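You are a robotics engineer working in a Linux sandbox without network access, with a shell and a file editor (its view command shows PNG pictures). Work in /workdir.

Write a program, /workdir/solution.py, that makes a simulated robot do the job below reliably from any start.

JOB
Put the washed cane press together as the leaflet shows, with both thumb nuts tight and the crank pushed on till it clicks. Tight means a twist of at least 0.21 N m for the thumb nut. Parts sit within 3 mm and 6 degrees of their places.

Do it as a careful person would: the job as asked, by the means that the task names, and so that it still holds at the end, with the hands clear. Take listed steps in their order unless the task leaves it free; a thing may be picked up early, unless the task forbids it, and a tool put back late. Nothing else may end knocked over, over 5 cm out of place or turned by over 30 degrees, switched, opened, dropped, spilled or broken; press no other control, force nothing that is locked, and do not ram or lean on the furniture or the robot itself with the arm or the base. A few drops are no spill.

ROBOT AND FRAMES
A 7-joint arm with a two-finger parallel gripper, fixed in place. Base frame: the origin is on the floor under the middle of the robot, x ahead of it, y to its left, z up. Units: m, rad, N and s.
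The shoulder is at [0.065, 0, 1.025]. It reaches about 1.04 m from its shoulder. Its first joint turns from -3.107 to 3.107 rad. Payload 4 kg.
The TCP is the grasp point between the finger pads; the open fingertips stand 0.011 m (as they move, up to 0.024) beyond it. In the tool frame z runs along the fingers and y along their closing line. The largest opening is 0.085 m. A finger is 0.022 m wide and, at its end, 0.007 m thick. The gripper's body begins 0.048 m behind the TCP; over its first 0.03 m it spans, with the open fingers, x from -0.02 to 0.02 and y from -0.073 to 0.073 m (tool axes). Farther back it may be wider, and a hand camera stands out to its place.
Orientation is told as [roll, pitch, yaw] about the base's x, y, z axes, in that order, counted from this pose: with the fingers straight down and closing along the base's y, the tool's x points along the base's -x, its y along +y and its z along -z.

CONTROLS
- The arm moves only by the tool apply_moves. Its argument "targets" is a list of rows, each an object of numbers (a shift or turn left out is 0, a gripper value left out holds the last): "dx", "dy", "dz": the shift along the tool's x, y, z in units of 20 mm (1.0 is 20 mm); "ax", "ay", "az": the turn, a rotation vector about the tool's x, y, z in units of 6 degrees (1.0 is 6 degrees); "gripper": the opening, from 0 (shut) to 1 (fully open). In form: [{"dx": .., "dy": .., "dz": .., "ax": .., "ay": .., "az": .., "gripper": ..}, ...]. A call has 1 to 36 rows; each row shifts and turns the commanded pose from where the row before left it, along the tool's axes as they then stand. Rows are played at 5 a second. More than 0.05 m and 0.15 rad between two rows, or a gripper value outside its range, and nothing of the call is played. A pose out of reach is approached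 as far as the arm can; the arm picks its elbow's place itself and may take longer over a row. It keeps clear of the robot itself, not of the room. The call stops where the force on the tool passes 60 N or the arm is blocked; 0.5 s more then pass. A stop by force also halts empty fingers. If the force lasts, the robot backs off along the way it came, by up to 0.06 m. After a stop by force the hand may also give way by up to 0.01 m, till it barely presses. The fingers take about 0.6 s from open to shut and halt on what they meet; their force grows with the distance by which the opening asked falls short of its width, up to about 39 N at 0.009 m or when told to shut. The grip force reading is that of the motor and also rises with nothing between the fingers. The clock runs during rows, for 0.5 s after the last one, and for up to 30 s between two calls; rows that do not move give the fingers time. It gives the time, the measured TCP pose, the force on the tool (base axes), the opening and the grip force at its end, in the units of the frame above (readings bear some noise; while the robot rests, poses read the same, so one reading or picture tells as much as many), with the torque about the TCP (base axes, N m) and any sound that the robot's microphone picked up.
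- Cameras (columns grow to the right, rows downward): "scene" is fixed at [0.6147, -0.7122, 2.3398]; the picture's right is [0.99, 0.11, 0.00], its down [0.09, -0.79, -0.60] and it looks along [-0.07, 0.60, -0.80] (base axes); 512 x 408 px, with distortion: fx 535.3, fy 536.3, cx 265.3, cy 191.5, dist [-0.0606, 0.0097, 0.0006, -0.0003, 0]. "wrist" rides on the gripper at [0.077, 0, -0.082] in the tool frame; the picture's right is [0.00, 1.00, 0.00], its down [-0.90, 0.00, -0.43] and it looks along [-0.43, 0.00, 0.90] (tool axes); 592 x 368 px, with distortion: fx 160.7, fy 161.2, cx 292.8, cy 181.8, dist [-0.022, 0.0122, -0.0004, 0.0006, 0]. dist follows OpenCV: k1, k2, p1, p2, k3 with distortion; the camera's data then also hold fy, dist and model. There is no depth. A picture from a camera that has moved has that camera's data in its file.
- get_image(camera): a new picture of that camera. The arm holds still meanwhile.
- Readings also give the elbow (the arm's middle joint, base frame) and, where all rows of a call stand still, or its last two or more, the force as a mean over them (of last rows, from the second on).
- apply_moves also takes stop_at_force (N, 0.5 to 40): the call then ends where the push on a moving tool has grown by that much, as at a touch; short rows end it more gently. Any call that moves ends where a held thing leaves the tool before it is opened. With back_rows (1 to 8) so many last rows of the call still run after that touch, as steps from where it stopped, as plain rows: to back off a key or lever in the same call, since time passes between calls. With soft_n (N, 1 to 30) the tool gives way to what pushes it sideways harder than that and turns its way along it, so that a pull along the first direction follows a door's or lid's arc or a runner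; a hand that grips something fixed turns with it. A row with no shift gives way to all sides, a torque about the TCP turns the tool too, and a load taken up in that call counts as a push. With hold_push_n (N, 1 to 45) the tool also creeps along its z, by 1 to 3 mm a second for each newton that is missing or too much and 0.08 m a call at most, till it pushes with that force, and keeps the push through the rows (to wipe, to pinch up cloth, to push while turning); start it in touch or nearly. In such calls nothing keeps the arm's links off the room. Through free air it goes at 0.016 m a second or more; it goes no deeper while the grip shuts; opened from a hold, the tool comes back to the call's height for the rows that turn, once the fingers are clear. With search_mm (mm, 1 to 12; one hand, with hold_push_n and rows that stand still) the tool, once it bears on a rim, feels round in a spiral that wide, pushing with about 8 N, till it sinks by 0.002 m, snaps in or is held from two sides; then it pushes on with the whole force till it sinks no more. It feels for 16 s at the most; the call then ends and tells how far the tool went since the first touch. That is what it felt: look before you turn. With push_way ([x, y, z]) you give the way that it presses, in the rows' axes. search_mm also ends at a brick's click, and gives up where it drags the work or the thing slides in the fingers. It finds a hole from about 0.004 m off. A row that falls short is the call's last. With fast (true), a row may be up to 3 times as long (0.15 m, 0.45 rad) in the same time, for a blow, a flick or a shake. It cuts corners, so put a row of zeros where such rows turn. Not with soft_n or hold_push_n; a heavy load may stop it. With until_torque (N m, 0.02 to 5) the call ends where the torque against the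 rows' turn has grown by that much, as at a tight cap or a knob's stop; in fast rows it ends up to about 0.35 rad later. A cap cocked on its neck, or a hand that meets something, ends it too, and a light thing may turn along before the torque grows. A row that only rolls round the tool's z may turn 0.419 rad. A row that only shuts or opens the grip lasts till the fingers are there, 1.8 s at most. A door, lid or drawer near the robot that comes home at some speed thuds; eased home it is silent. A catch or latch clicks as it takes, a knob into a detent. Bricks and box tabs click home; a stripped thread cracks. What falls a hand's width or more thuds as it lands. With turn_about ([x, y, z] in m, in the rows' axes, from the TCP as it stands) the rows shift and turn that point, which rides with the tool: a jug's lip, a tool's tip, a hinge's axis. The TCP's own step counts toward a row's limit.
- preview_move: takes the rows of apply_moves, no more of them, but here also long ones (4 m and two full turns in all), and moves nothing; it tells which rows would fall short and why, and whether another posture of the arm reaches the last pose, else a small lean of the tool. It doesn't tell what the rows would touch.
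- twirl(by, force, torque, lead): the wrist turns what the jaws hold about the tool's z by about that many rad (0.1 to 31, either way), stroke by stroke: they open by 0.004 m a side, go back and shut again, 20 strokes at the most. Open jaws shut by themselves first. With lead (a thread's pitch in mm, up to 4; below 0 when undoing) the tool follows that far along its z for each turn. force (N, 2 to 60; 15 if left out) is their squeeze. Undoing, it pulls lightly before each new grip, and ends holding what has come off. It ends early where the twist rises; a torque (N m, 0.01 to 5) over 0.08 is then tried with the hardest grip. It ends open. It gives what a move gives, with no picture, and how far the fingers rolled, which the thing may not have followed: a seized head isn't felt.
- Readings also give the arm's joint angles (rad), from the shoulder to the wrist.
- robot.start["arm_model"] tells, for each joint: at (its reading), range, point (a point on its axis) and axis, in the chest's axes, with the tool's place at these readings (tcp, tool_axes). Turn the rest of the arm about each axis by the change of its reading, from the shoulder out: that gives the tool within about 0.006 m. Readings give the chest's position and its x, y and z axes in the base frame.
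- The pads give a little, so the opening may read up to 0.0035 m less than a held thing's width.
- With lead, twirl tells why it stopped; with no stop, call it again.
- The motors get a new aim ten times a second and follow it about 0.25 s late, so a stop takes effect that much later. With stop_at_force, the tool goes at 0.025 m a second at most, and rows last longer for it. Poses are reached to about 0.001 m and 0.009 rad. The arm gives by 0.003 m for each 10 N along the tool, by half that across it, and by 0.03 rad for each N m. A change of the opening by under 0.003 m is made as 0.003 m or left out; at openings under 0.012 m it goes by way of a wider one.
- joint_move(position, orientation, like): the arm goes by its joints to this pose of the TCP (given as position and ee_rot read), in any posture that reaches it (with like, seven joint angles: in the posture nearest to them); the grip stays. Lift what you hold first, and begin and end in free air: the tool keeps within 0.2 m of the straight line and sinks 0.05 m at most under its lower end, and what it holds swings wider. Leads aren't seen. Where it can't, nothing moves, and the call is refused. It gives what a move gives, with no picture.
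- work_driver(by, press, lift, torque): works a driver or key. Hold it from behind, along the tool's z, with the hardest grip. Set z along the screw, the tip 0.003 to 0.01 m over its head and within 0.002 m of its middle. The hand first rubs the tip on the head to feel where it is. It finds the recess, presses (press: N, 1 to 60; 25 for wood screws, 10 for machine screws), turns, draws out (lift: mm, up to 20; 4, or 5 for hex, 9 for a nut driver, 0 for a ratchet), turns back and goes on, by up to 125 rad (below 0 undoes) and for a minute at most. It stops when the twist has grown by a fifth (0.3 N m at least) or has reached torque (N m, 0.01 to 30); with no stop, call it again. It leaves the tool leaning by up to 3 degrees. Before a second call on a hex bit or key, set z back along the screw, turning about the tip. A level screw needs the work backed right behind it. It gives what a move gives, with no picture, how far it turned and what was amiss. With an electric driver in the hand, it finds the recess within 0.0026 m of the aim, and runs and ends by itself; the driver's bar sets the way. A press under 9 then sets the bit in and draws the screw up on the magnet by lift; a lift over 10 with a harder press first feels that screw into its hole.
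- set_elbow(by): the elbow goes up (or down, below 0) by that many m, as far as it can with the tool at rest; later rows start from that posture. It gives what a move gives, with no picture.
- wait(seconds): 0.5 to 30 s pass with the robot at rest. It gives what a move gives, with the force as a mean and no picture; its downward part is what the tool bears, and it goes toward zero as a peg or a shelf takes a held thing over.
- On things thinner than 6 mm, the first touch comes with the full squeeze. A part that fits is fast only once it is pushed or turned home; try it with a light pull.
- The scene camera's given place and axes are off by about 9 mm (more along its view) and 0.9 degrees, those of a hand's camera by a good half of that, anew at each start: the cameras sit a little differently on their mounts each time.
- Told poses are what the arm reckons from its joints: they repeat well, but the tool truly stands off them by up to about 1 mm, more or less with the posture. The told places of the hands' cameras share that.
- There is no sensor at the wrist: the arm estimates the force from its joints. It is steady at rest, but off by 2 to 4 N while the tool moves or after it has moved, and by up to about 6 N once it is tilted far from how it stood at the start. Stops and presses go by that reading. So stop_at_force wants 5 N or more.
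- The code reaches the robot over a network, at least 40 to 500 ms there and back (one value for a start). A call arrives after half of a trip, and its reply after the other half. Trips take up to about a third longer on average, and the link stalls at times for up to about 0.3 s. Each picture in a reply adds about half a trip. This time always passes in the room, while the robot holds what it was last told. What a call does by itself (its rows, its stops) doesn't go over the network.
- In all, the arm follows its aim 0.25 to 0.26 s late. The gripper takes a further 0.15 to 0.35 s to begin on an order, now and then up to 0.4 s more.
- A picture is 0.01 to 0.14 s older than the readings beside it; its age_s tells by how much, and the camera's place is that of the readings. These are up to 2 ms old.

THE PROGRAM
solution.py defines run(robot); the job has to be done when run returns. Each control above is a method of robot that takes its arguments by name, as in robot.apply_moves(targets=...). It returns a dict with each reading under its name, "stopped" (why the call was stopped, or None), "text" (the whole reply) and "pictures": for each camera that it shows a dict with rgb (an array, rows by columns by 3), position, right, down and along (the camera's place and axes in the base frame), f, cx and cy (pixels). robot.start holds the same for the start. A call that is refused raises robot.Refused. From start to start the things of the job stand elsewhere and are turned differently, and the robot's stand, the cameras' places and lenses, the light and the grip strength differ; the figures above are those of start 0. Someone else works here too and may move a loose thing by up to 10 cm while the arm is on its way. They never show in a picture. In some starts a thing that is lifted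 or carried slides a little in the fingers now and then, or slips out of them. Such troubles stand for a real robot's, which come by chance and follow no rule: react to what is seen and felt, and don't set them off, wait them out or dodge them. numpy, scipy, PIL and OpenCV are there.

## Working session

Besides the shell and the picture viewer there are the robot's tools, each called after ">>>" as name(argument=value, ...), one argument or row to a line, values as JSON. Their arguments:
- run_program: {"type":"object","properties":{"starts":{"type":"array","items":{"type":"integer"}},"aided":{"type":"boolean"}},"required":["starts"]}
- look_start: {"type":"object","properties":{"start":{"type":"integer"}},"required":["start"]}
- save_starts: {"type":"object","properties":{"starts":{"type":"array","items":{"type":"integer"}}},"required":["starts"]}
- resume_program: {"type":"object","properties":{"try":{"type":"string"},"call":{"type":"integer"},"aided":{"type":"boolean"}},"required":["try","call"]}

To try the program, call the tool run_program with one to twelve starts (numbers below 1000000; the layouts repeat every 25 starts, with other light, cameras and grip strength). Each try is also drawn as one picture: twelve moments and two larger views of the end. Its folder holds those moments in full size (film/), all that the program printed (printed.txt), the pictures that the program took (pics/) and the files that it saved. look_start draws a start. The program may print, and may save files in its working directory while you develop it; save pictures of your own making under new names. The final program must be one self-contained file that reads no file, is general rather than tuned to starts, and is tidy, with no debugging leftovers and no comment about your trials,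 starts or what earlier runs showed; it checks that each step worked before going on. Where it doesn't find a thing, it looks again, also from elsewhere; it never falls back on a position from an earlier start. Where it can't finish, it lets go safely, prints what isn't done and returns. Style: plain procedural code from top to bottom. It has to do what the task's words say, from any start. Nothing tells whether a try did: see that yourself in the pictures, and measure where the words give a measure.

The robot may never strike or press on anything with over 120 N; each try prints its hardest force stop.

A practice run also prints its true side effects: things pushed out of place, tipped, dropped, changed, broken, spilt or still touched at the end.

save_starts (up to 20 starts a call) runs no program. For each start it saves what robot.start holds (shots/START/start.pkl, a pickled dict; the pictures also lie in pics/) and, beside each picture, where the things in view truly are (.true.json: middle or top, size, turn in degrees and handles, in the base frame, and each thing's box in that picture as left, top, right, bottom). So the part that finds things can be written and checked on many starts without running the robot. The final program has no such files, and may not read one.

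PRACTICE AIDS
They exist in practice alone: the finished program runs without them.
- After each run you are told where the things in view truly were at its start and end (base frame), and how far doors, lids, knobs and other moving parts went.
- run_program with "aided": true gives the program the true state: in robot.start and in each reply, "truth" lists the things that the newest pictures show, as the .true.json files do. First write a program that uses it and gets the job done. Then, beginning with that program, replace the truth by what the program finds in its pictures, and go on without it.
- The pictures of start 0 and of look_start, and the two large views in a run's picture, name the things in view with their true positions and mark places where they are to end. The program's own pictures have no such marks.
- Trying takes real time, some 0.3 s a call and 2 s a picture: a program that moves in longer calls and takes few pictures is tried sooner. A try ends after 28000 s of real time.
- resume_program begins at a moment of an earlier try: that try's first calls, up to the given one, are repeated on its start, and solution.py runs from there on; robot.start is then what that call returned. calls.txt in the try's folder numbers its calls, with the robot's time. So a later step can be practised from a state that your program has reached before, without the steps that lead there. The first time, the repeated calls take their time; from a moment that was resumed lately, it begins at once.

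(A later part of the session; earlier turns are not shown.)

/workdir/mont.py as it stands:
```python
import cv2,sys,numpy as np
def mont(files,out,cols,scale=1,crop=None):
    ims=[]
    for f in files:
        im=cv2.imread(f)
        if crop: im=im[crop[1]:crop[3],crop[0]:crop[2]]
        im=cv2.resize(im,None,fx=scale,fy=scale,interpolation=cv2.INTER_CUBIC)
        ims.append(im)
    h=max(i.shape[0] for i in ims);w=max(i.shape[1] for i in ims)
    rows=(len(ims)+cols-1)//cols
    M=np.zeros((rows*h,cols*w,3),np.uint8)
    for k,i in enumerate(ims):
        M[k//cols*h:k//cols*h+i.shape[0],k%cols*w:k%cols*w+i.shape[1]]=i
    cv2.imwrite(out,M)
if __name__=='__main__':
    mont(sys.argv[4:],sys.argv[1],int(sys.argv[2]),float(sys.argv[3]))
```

View /workdir/v/m2.png

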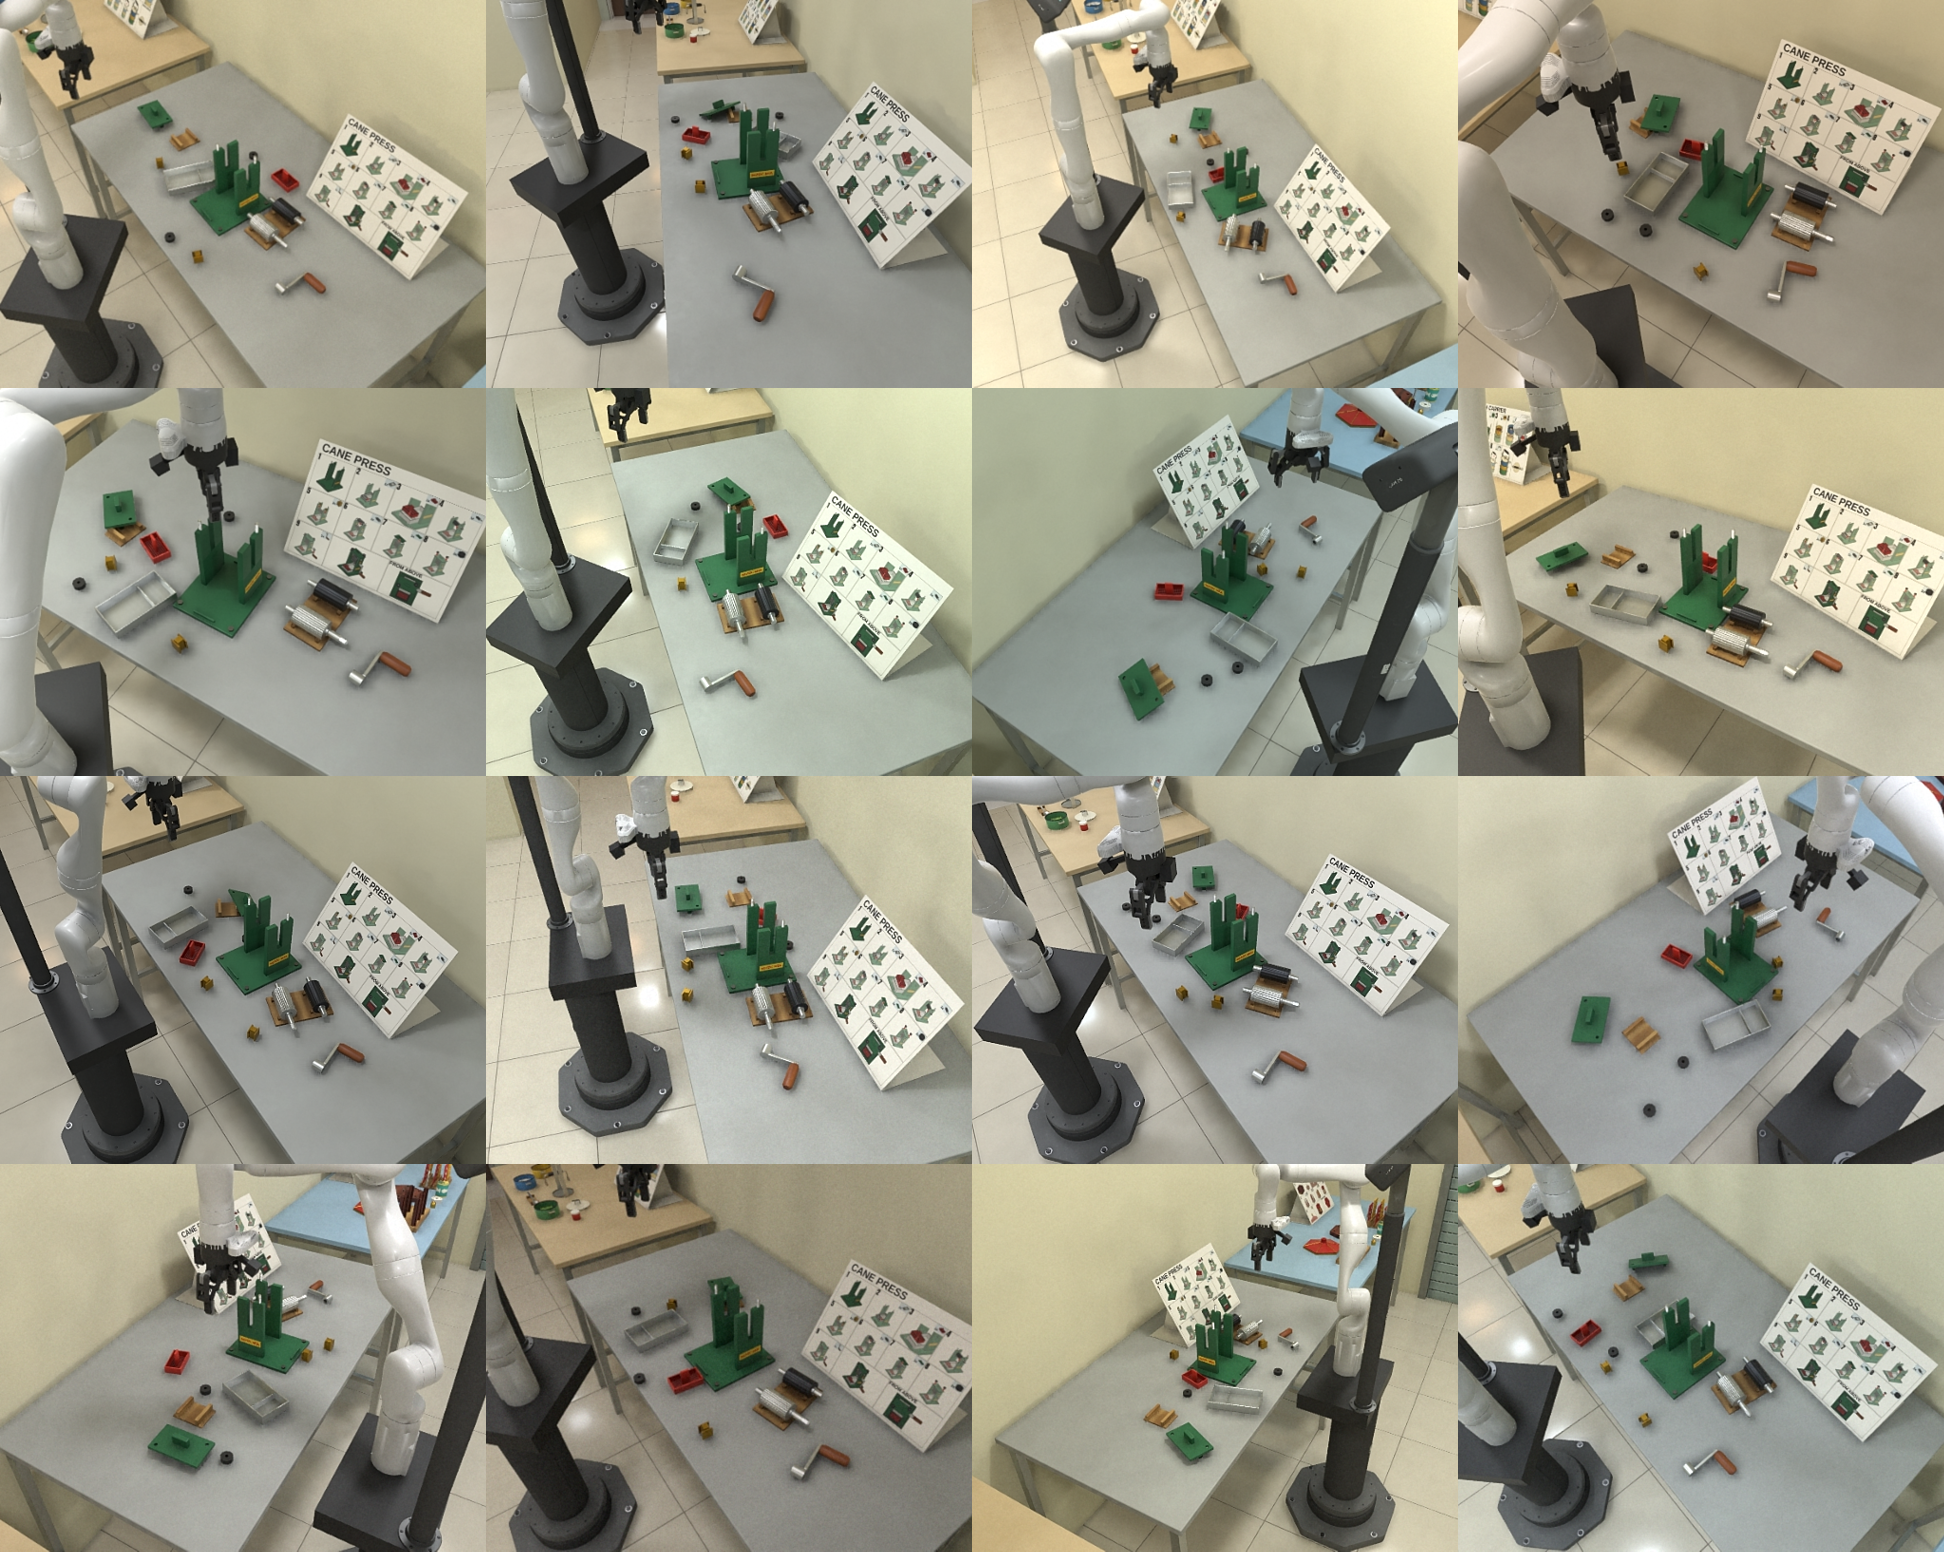

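```bash
cd /workdir; cat > base0.py <<'E'
import numpy as np, cv2, pickle, json
from scipy.spatial.transform import Rotation as Rot
R0=np.diag([-1.,1.,-1.])
def rot_of(r): return Rot.from_euler('xyz',r['ee_rot']).as_matrix()@R0
def rpy_of(R): return [float(a) for a in Rot.from_matrix(R@R0).as_euler('xyz')]
def Rz(a): return Rot.from_rotvec([0,0,a]).as_matrix()
def unit(v): v=np.array(v,float); return v/np.linalg.norm(v)
def rows_between(p0,Ra,p1,Rb,step=0.045,turn=0.14,grip=None):
    rv=Rot.from_matrix(Ra.T@Rb).as_rotvec()
    n=max(1,int(np.ceil(max(np.linalg.norm(p1-p0)/step,np.linalg.norm(rv)/turn))))
    rows=[];R=Ra
    for i in range(n):
        d=R.T@(p1-p0)/n/0.02; a=rv/n/np.radians(6)
        row=dict(dx=d[0],dy=d[1],dz=d[2],ax=a[0],ay=a[1],az=a[2])
        if grip is not None: row['gripper']=grip
        rows.append({k:float(v) for k,v in row.items()})
        R=R@Rot.from_rotvec(rv/n).as_matrix()
    return rows
class S: pass
def go(robot,p,R,**kw):
    p=np.array(p,float)
    grip=kw.pop('grip',None); step=kw.pop('step',0.045)
    rows=rows_between(np.array(S.r['position']),rot_of(S.r),p,R,step=step,grip=grip)
    for i in range(0,len(rows),36):
        S.r=robot.apply_moves(targets=rows[i:i+36],**kw)
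        if S.r['stopped']: print('STOP',S.r['stopped']); break
    return S.r
CAM=np.array([0.077,0,-0.082]); CAM_ALONG=unit([-0.4288,0,0.9034])
def cam_pose(campos,along,right):
    along=unit(along); right=unit(right-along*np.dot(right,along)); down=np.cross(along,right)
    Rc=np.column_stack([[0,1,0],np.cross(CAM_ALONG,[0,1,0]),CAM_ALONG])
    R=np.column_stack([right,down,along])@Rc.T
    return np.array(campos)-R@CAM,R
def ray(c,uv):
    K=np.array([[c['f'],0,c['cx']],[0,c['fy'],c['cy']],[0,0,1.]])
    n=cv2.undistortPoints(np.array(uv,float).reshape(-1,1,2),K,np.array(c['dist'],float)).reshape(-1,2)
    return n[:,:1]*np.array(c['right'])+n[:,1:]*np.array(c['down'])+np.array(c['along'])
def on_z(c,uv,z):
    d=ray(c,uv); p=np.array(c['position'])
    return p+d*((z-p[2])/d[:,2:])
def proj(c,P):
    P=np.array(P,float).reshape(-1,3)-np.array(c['position'])
    Q=np.column_stack([P@np.array(c['right']),P@np.array(c['down']),P@np.array(c['along'])])
    K=np.array([[c['f'],0,c['cx']],[0,c['fy'],c['cy']],[0,0,1.]])
    return cv2.projectPoints(Q,np.zeros(3),np.zeros(3),K,np.array(c['dist'],float))[0].reshape(-1,2)
E
python3 - <<'E'
import sys; sys.path.insert(0,'/workdir')
from base0 import *
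d=pickle.load(open('/workdir/shots/0/start.pkl','rb'));c=d['pictures']['scene']
B=on_z(c,[(327,210),(413,281)],0.74);print(B,np.linalg.norm(B[0]-B[1]))
for z in (0.95,0.98,1.0,1.02):
    T=on_z(c,[(367,136),(461,211)],z);print(z,T,np.linalg.norm(T[0]-T[1]),np.dot(T[0]-B[0],unit(B[1]-B[0])))
print(on_z(c,[(234,230),(270,257),(306,230)],0.75))
im=cv2.resize(c['rgb'][100:320,200:480,::-1],None,fx=5,fy=5,interpolation=cv2.INTER_CUBIC);cv2.imwrite('/workdir/v/a.png',im)
E
```

```text
[[0.71716999 0.42737876 0.74      ]
 [1.01549822 0.16869163 0.74      ]] 0.3948655047765381
0.95 [[0.83238818 0.61258865 0.95      ]
 [1.13043592 0.31998581 0.95      ]] 0.4176707774292822 -0.034286547512874486
0.98 [[0.8276892  0.58399197 0.98      ]
 [1.11930333 0.29770521 0.98      ]] 0.4086550029848455 -0.019102256050732225
1.0 [[0.82455654 0.56492752 1.        ]
 [1.1118816  0.28285148 1.        ]] 0.4026444866885541 -0.008979395075970637
1.02 [[0.82142389 0.54586307 1.02      ]
 [1.10445987 0.26799775 1.02      ]] 0.3966339703922627 0.0011434658987909488
[[0.3934624  0.29857387 0.75      ]
 [0.53104459 0.20374423 0.75      ]
 [0.64614095 0.32606827 0.75      ]]
```

View /workdir/v/a.png

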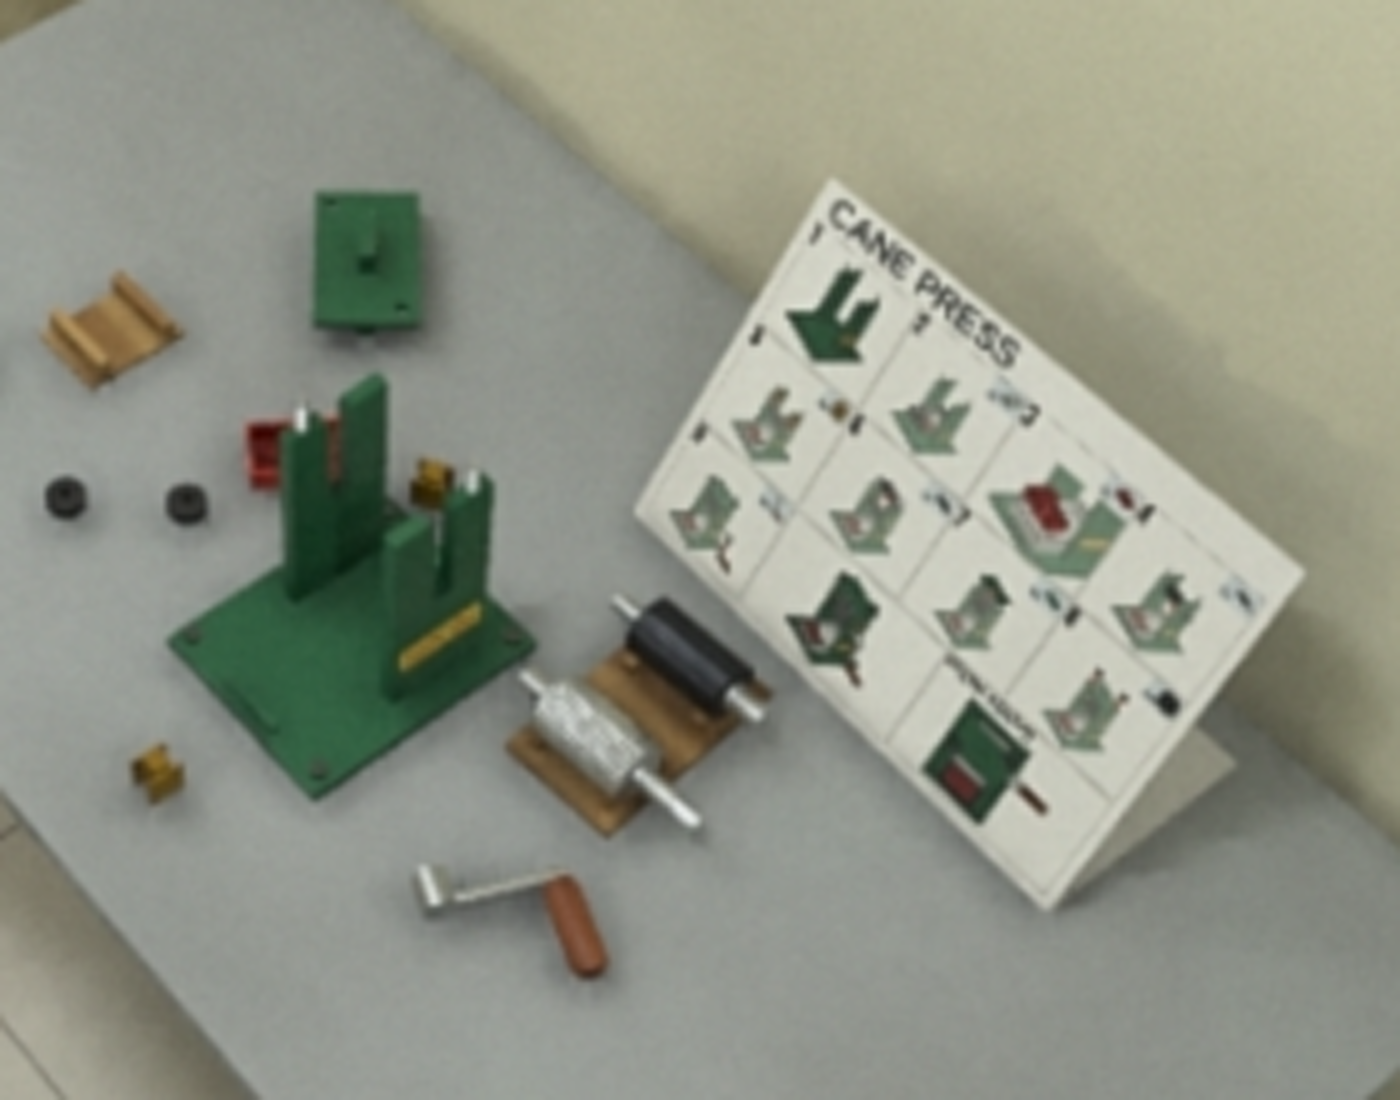

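```bash
cd /workdir; cat > ex1.py <<'E'
def run(robot):
    S.r=robot.start
    print(robot.start.keys()); print(json.dumps(robot.start.get('truth'),default=str))
    BL=np.array([0.717,0.427,0.74]);BR=np.array([1.015,0.169,0.74]);TL=np.array([0.821,0.546,1.02])
    u=unit(BR-BL);v=TL-BL;v=unit(v-u*(u@v));n=np.cross(u,v)
    print(n)
    go(robot,[0.4,0.3,1.15],Rz(0.85)@R0)
    print(S.r['text'],S.r.keys(),S.r['pictures'].keys())
    for j,b in enumerate((0.24,0.15,0.07)):
        for a in ((0.05,0.15,0.25,0.345) if j%2==0 else (0.345,0.25,0.15,0.05)):
            tgt=BL+u*a+v*b
            # camera on the upper side of the hand
            z=unit(-n-0.15*v); x=unit(v-z*(v@z)); R=np.column_stack([x,np.cross(z,x),z])
            tcp=tgt+n*0.045-v*0.055
            if j==2: tcp=tgt+n*0.05-v*0.02
            if j==0 and a==0.05: go(robot,tcp+n*0.1,R,grip=0.0)
            go(robot,tcp,R,stop_at_force=15) if False else go(robot,tcp,R)
            print(j,a,S.r['position'],tcp,S.r['stopped'])
            robot.get_image(camera='wrist')
    go(robot,np.array(S.r['position'])+[0,0,0.2]+n*0.1,rot_of(S.r))
E
cat base0.py ex1.py > solution.py
```

```text
(no output)
```

>>> run_program(
  starts=[0],
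  aided=true,
)

```text
start 0: the program ran to its end; ended at 30 s after 27 calls; force stops 0; side effects: none; picture: runs/004_start0/film.png
truly, at the start (base frame, m): juice pan middle [0.111, 0.568, 0.756], turned 135.0 degrees; pulp strainer middle [0.457, 0.532, 0.766], turned 12.0 degrees; drive roller middle [0.697, 0.284, 0.773], turned 107.0 degrees; bearing block middle [0.556, 0.507, 0.758], turned -104.0 degrees; bearing block middle [0.391, 0.239, 0.758], turned 133.0 degrees; pressure roller middle [0.748, 0.364, 0.773], turned 58.0 degrees; top yoke middle [0.485, 0.722, 0.767], turned 95.0 degrees; thumb nut middle [0.377, 0.475, 0.749], turned 8.0 degrees; thumb nut middle [0.287, 0.471, 0.749], turned 112.0 degrees; press crank middle [0.638, 0.154, 0.753], turned 22.0 degrees
truly, at the end (base frame, m): juice pan middle [0.111, 0.568, 0.756], turned 135.0 degrees; pulp strainer middle [0.457, 0.532, 0.766], turned 12.0 degrees; drive roller middle [0.696, 0.282, 0.773], turned 98.0 degrees; bearing block middle [0.556, 0.507, 0.758], turned -104.0 degrees; pressure roller middle [0.749, 0.361, 0.773], turned -132.0 degrees; top yoke middle [0.485, 0.722, 0.767], turned 95.0 degrees; thumb nut middle [0.377, 0.475, 0.749], turned 8.0 degrees; thumb nut middle [0.287, 0.471, 0.749], turned 112.0 degrees; press crank middle [0.638, 0.154, 0.753], turned 22.0 degrees; leaflet middle [0.92, 0.423, 0.873], turned -47.0 degrees; roller cradle middle [0.718, 0.326, 0.749], turned -42.0 degrees
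, {"name": "bearing block", "centre": [0.391, 0.239, 0.758], "size": [0.023, 0.028, 0.037], "yaw": 133.0, "tilt": 0, "foot_top_z": [0.74, 0.777]}, {"name": "pressure roller", "centre": [0.748, 0.364, 0.773], "size": [0.048, 0.048, 0.136], "yaw": 58.0, "tilt": 90, "foot_top_z": [0.749, 0.797]}, {"name": "top yoke", "centre": [0.485, 0.722, 0.767], "size": [0.14, 0.084, 0.055], "yaw": 95.0, "tilt": 0, "foot_top_z": [0.74, 0.794], "handles": [[0.485, 0.722, 0.784]]}, {"name": "thumb nut", "centre": [0.377, 0.475, 0.749], "size": [0.032, 0.032, 0.018], "yaw": 8.0, "tilt": 0, "foot_top_z": [0.74, 0.758]}, {"name": "thumb nut", "centre": [0.287, 0.471, 0.749], "size": [0.032, 0.032, 0.018], "yaw": 112.0, "tilt": 0, "foot_top_z": [0.74, 0.758]}, {"name": "press crank", "centre": [0.638, 0.154, 0.753], "size": [0.108, 0.026, 0.098], "yaw": 22.0, "tilt": 90, "foot_top_z": [0.74, 0.766], "handles": [[0.682, 0.155, 0.753]]}]
[-0.57001479 -0.65838918  0.49153518]
t: 2.8
position: [0.4008, 0.3003, 1.1499]
ee_rot: [0.002, 0.0, 0.851]
force: [0.5, -0.6, 0.5]
wrist_torque: [0.04, 0.01, -0.07]
opening: 0.0851
grasp_force: 0.0
joint angles: [0.323, 0.419, -0.693, 1.086, 0.265, 1.721, 3.061]
elbow: [0.2209, 0.0471, 1.4111]
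joints allow a turn about the tool's z of: [6.283, 0.0]
chest position: [0.0001, -0.0, 1.0248]
chest axes: [[1.0, -0.0001, 0.0], [0.0001, 1.0, 0.0], [0.0, 0.0, 1.0]] dict_keys(['stopped', 'text', 't', 'position', 'ee_rot', 'force', 'wrist_torque', 'opening', 'grasp_force', 'joint angles', 'elbow', "joints allow a turn about the tool's z of", 'chest position', 'chest axes', 'truth', 'pictures']) dict_keys([])
0 0.05 [0.7889, 0.4338, 0.9236] [0.78867084 0.43339356 0.92322776] None
0 0.15 [0.8645, 0.3676, 0.9229] [0.86427323 0.36793915 0.92322776] None
0 0.25 [0.9394, 0.3025, 0.9241] [0.93987561 0.30248474 0.92322776] None
0 0.345 [0.9415, 0.2991, 0.9245] [1.01169787 0.24030305 0.92322776] None
1 0.345 [0.9465, 0.2839, 0.91] [0.98274204 0.20685794 0.84485057] None
1 0.25 [0.9125, 0.2695, 0.8496] [0.91091978 0.26903963 0.84485057] None
1 0.15 [0.833, 0.3333, 0.8414] [0.8353174  0.33449404 0.84485057] None
1 0.05 [0.7613, 0.3995, 0.8451] [0.75971501 0.39994845 0.84485057] None
2 0.05 [0.7431, 0.3802, 0.8097] [0.74238702 0.37993395 0.80811964] None
2 0.15 [0.8164, 0.3139, 0.8052] [0.81798941 0.31447954 0.80811964] None
2 0.25 [0.8929, 0.2525, 0.8094] [0.89359179 0.24902513 0.80811964] None
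2 0.345 [0.9563, 0.1912, 0.8086] [0.96541405 0.18684344 0.80811964] None
```

```bash
cd /workdir; ls runs/004_start0 runs/004_start0/pics; cat runs/004_start0/calls.txt | head; python3 - <<'E'
import glob
from mont import mont
f=sorted(glob.glob('runs/004_start0/pics/*wrist.png'))
mont(f[1:5],'v/a.png',2,2.6,crop=(120,20,480,260))
mont(f[5:9],'v/b.png',2,2.6,crop=(120,20,480,260))
mont(f[9:13],'v/c.png',2,2.6,crop=(120,20,480,260))
E
```

```text
runs/004_start0:
calls.txt
film
film.png
pics
printed.txt
solution.py

runs/004_start0/pics:
000_scene.json
000_scene.png
000_wrist.json
000_wrist.png
005_wrist.json
005_wrist.png
007_wrist.json
007_wrist.png
009_wrist.json
009_wrist.png
012_wrist.json
012_wrist.png
014_wrist.json
014_wrist.png
016_wrist.json
016_wrist.png
018_wrist.json
018_wrist.png
021_wrist.json
021_wrist.png
023_wrist.json
023_wrist.png
025_wrist.json
025_wrist.png
027_wrist.json
027_wrist.png
030_wrist.json
030_wrist.png
1 2.8 s apply_moves
2 7.9 s apply_moves
3 9.1 s apply_moves
4 9.1 s get_image
5 10.5 s apply_moves
6 10.5 s get_image
7 12.1 s apply_moves
8 12.2 s get_image
9 13.5 s apply_moves
10 13.6 s get_image
```

View /workdir/v/a.png

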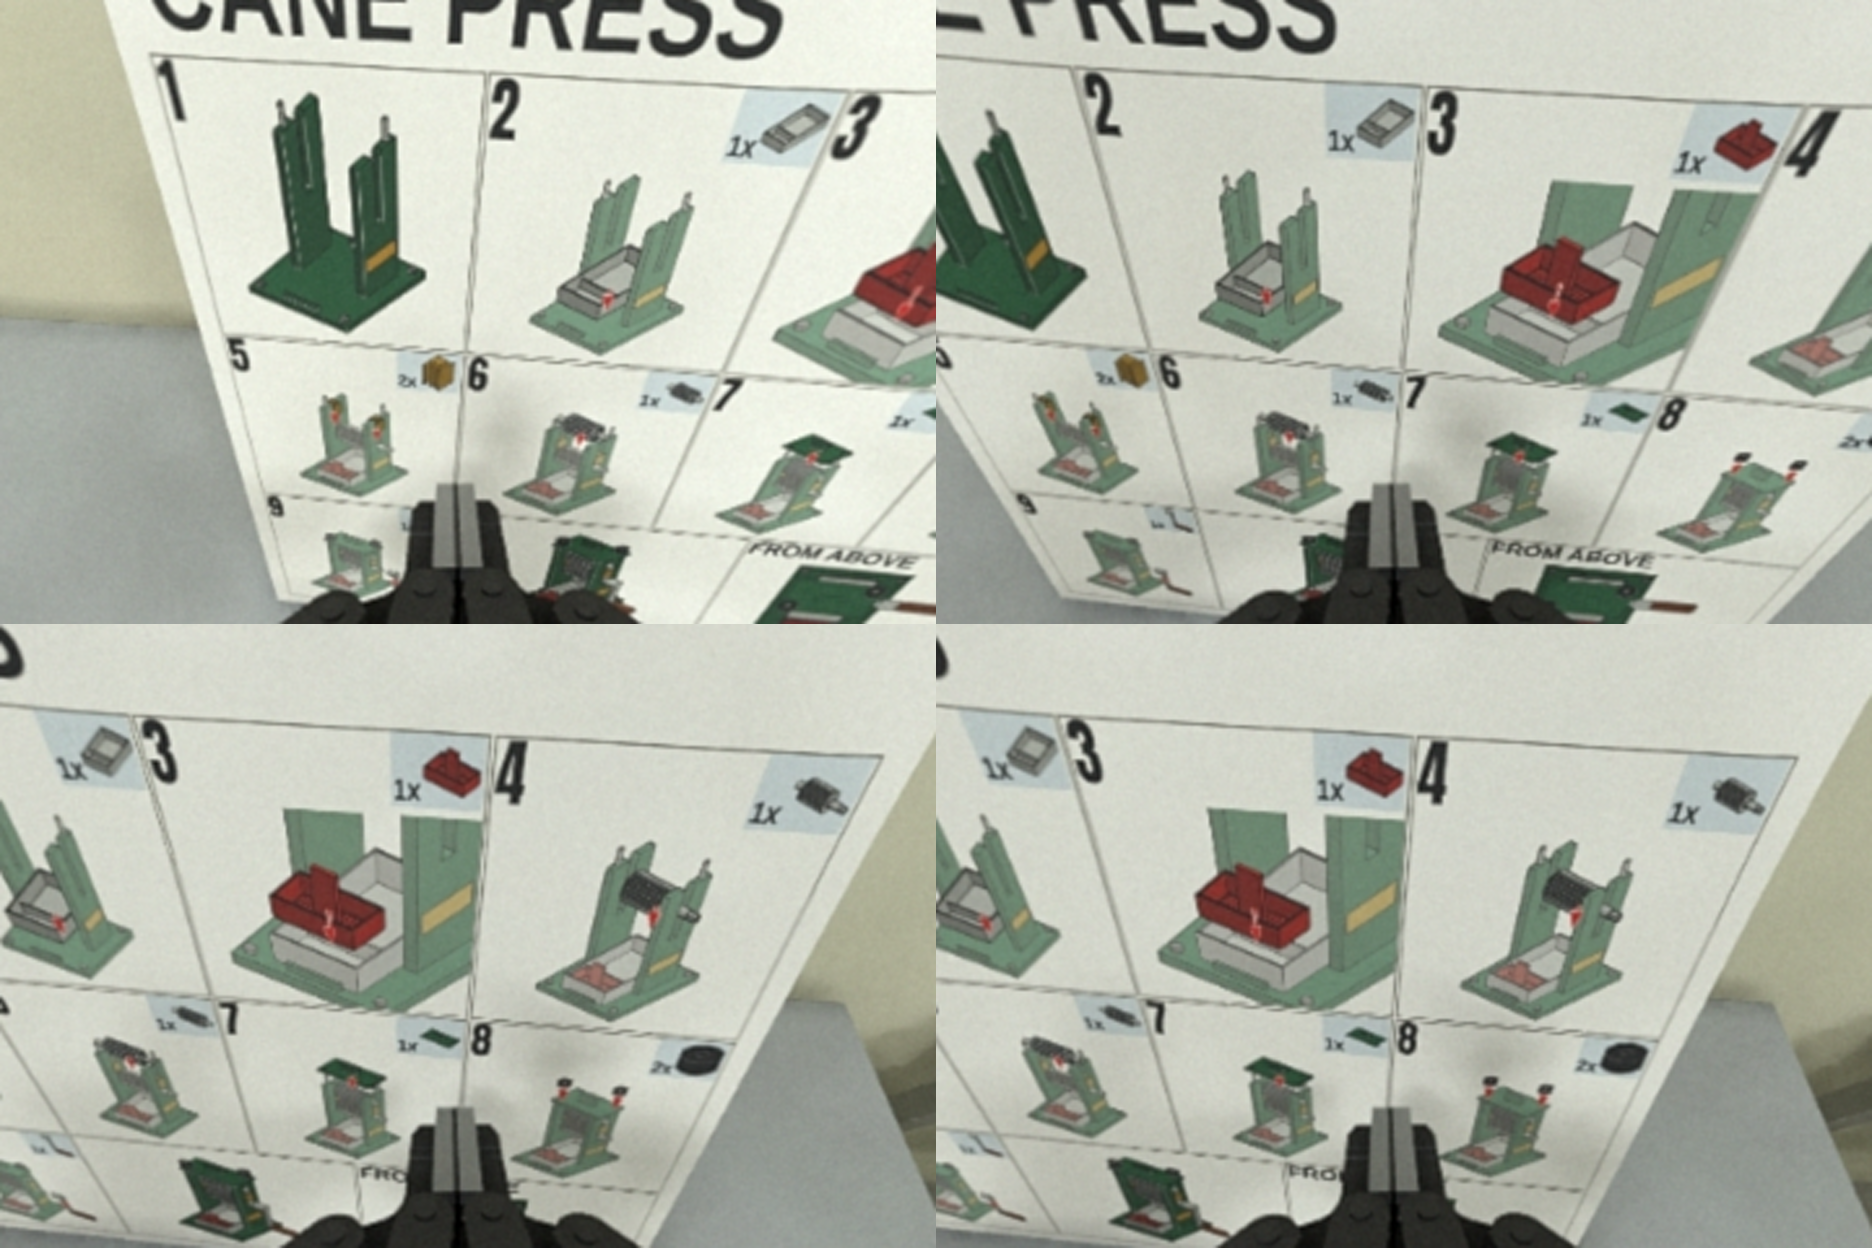

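View /workdir/v/b.png

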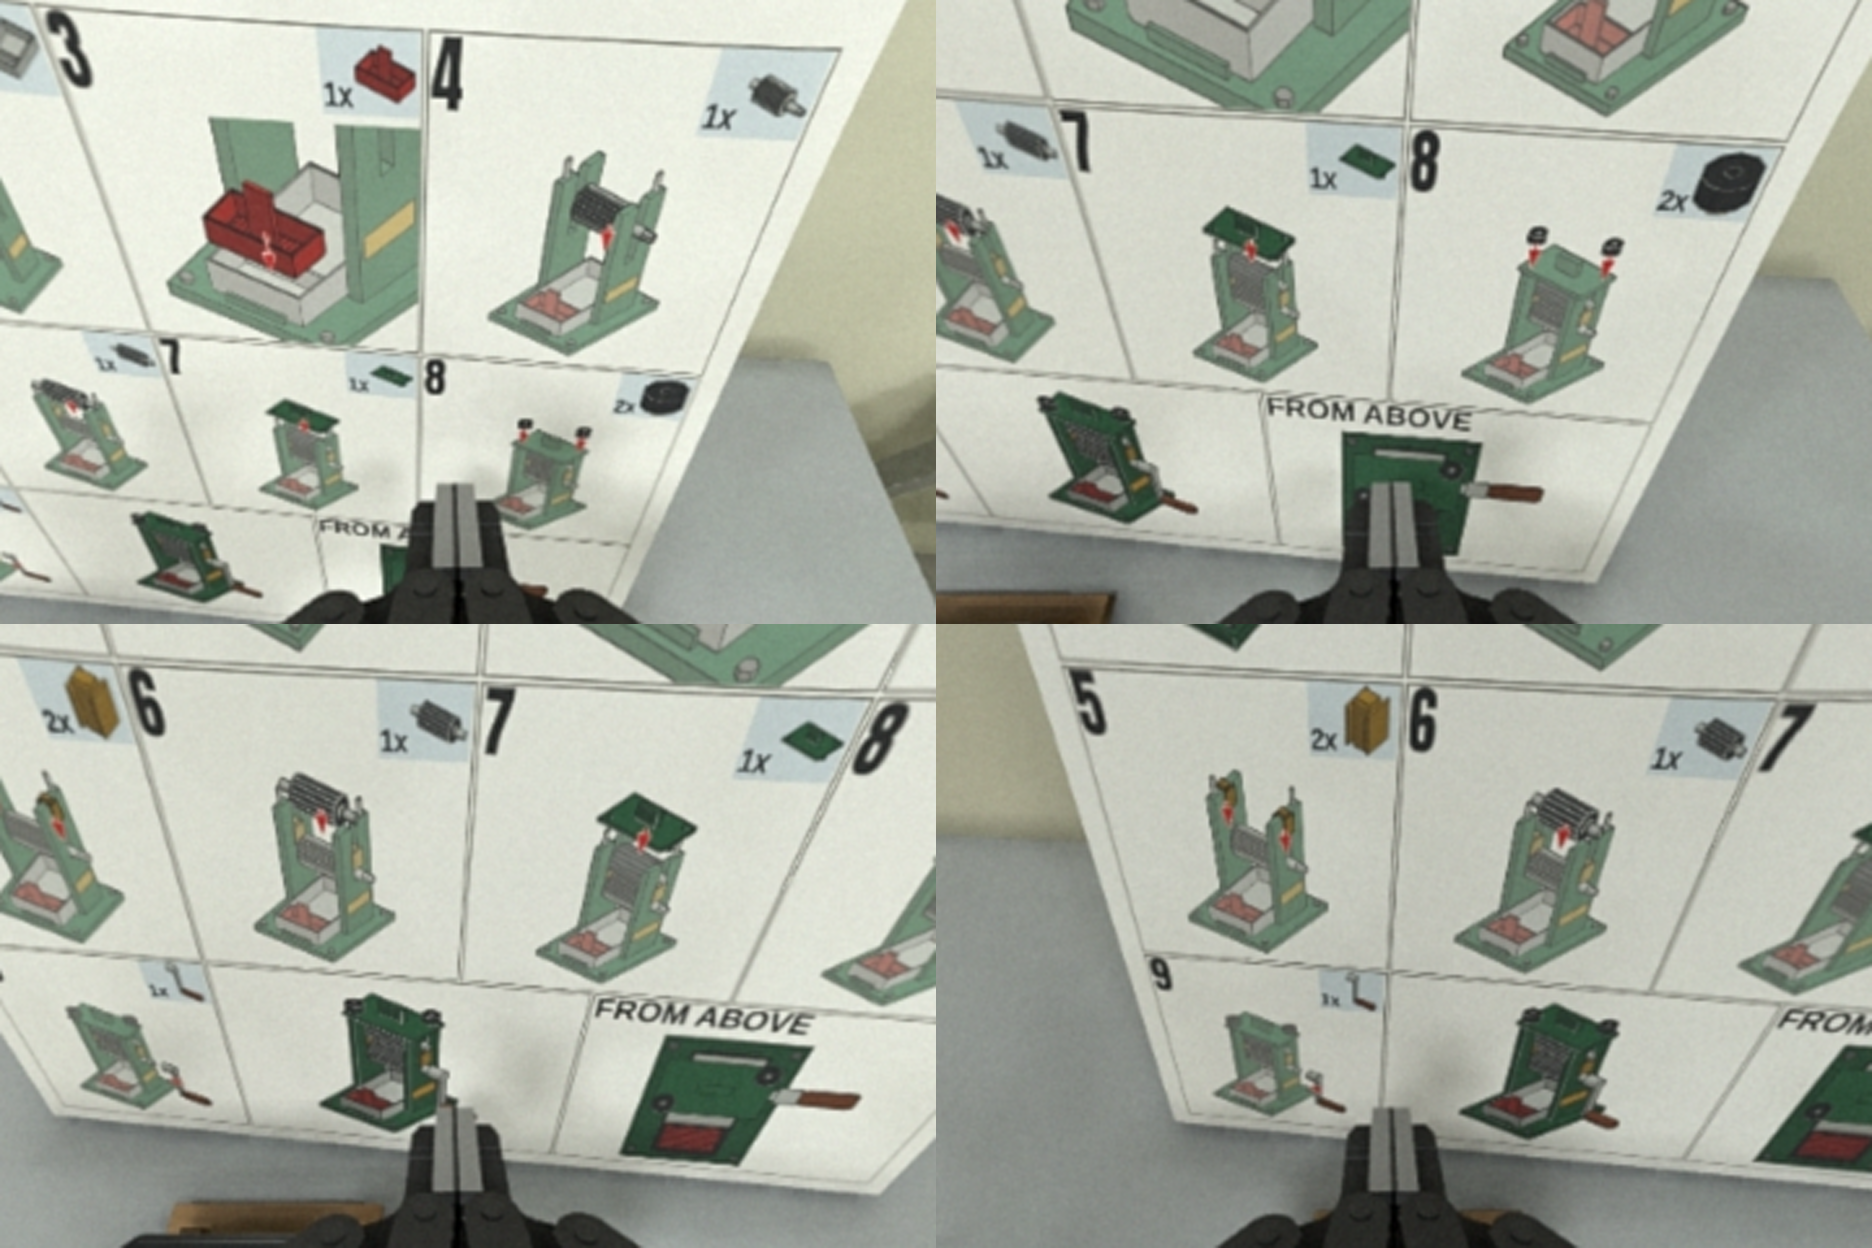

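View /workdir/v/c.png

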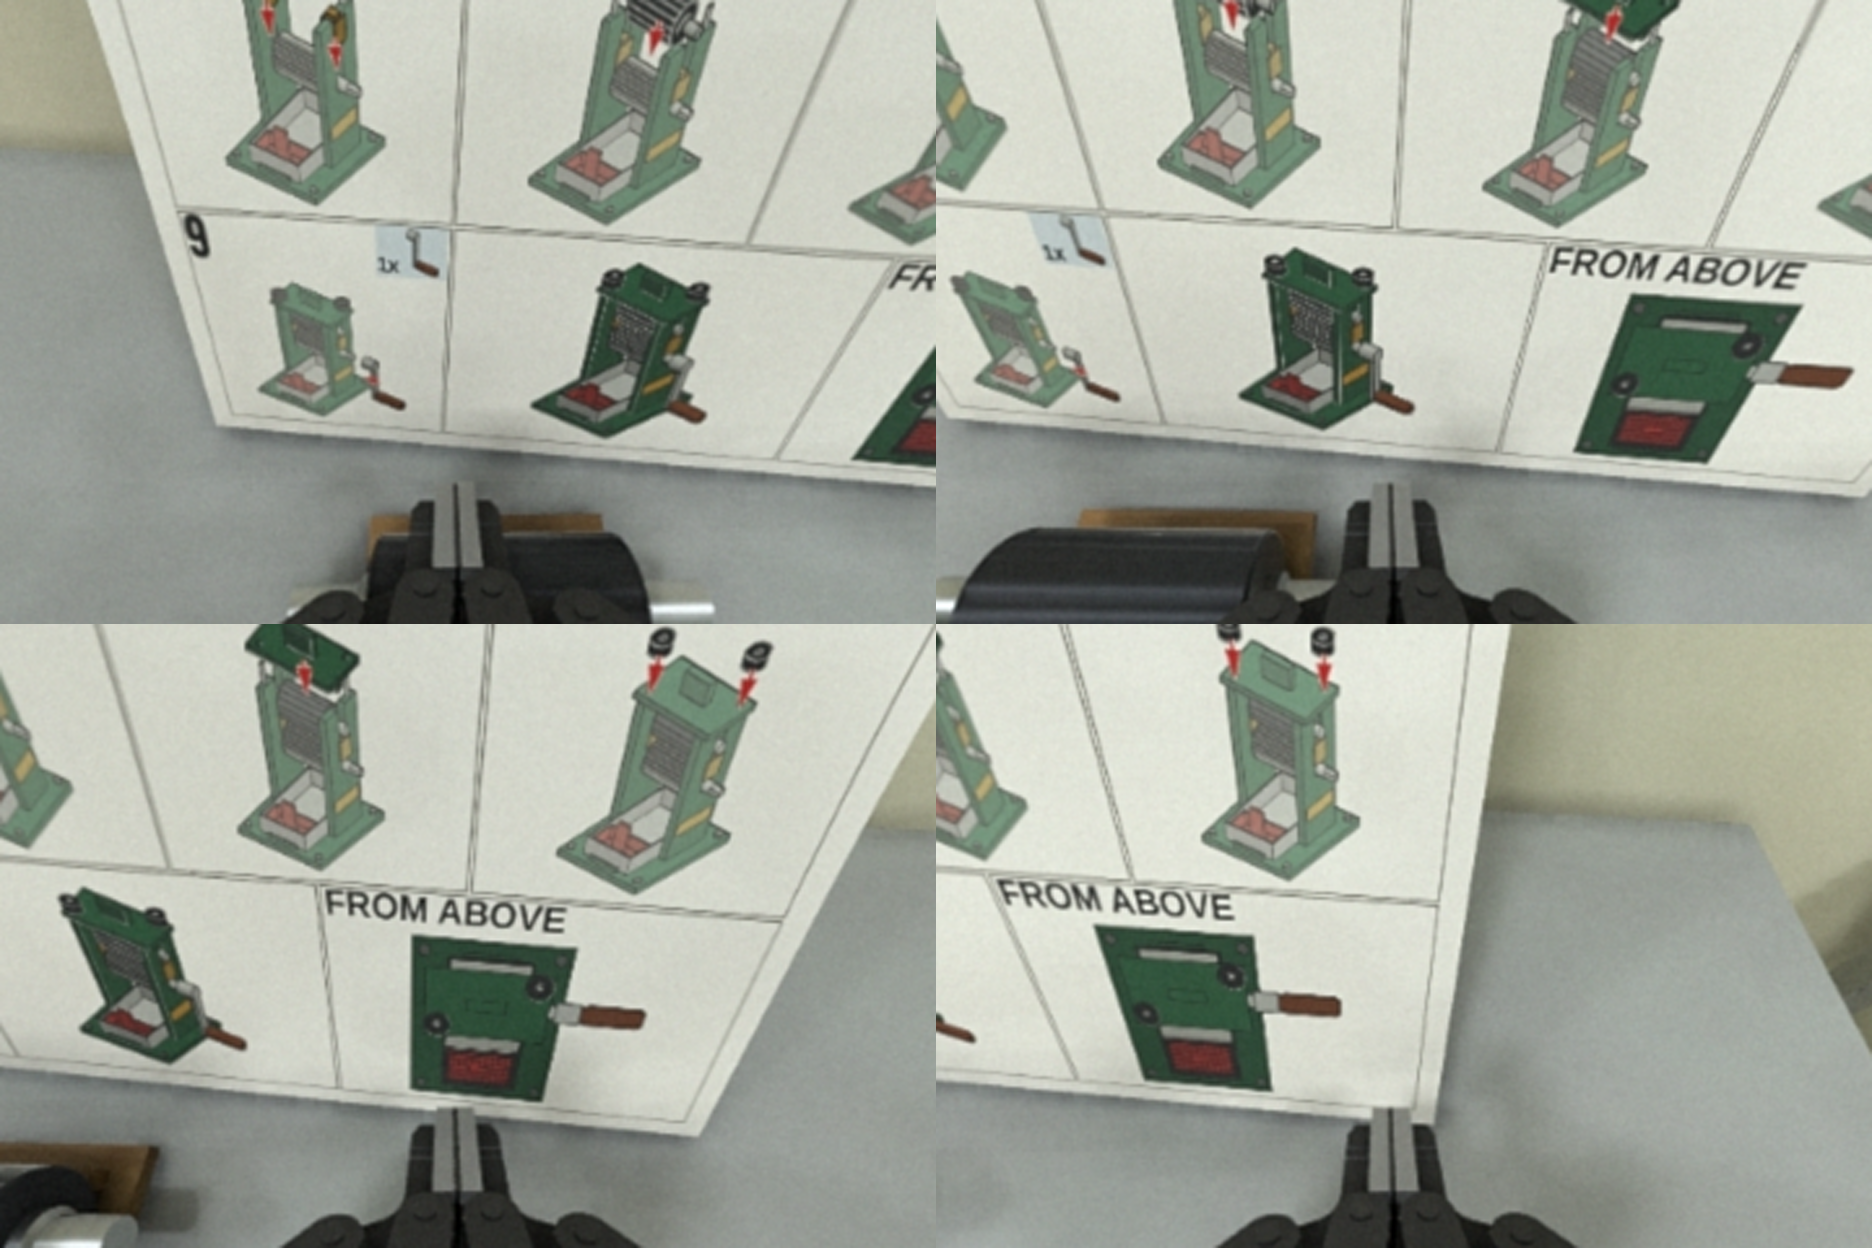

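View /workdir/runs/004_start0/film.png

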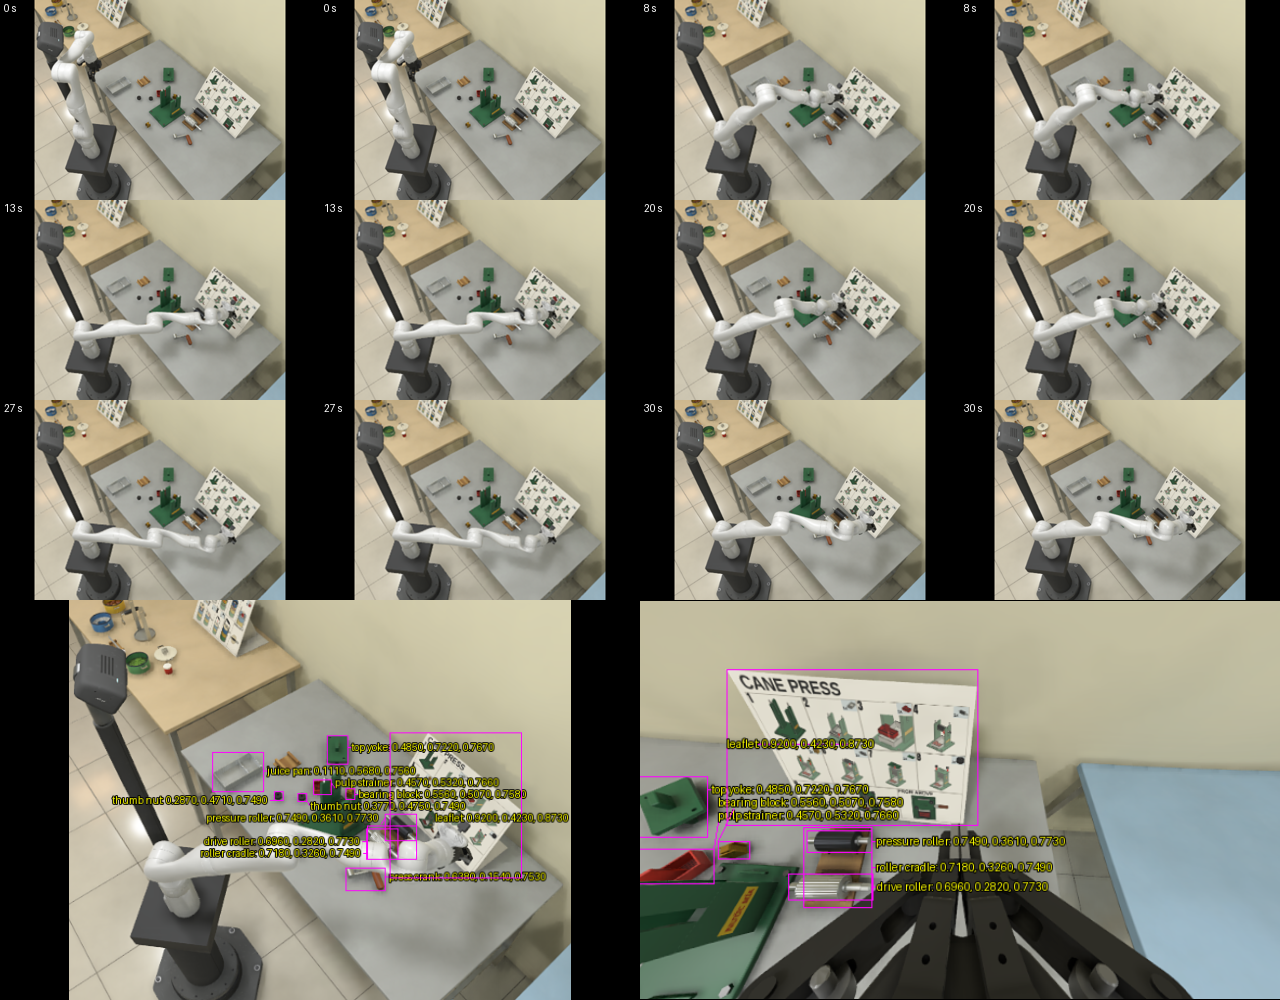

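```bash
cd /workdir; ls runs/004_start0/film; python3 -c "
import cv2,glob
for f in sorted(glob.glob('runs/004_start0/film/*.png')): print(f,cv2.imread(f).shape)"; cat runs/004_start0/pics/005_wrist.json;  cat runs/004_start0/calls.txt | tail -20
```

```text
00_0s.png
01_0s.png
02_8s.png
03_8s.png
04_13s.png
05_13s.png
06_20s.png
07_20s.png
08_27s.png
09_27s.png
10_30s.png
11_30s.png
runs/004_start0/film/00_0s.png (400, 640, 3)
runs/004_start0/film/01_0s.png (400, 640, 3)
runs/004_start0/film/02_8s.png (400, 640, 3)
runs/004_start0/film/03_8s.png (400, 640, 3)
runs/004_start0/film/04_13s.png (400, 640, 3)
runs/004_start0/film/05_13s.png (400, 640, 3)
runs/004_start0/film/06_20s.png (400, 640, 3)
runs/004_start0/film/07_20s.png (400, 640, 3)
runs/004_start0/film/08_27s.png (400, 640, 3)
runs/004_start0/film/09_27s.png (400, 640, 3)
runs/004_start0/film/10_30s.png (400, 640, 3)
runs/004_start0/film/11_30s.png (400, 640, 3)
{"position": [0.7762, 0.422, 1.0346], "right": [0.7553, -0.6553, 0.0003], "down": [-0.5867, -0.6763, -0.4456], "along": [0.2923, 0.3363, -0.8952], "f": 160.7, "cx": 292.8, "cy": 181.8, "fy": 161.2, "dist": [-0.022, 0.0122, -0.0004, 0.0006, 0], "model": "radial", "age_s": 0.031}8 12.2 s get_image
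9 13.5 s apply_moves
10 13.6 s get_image
11 15.3 s apply_moves
12 15.3 s get_image
13 16.9 s apply_moves
14 16.9 s get_image
15 18.1 s apply_moves
16 18.2 s get_image
17 20.2 s apply_moves
18 20.3 s get_image
19 21.3 s apply_moves
20 21.3 s get_image
21 22.6 s apply_moves
22 22.7 s get_image
23 24.7 s apply_moves
24 24.7 s get_image
25 27.3 s apply_moves
26 27.4 s get_image
27 30.2 s apply_moves
```

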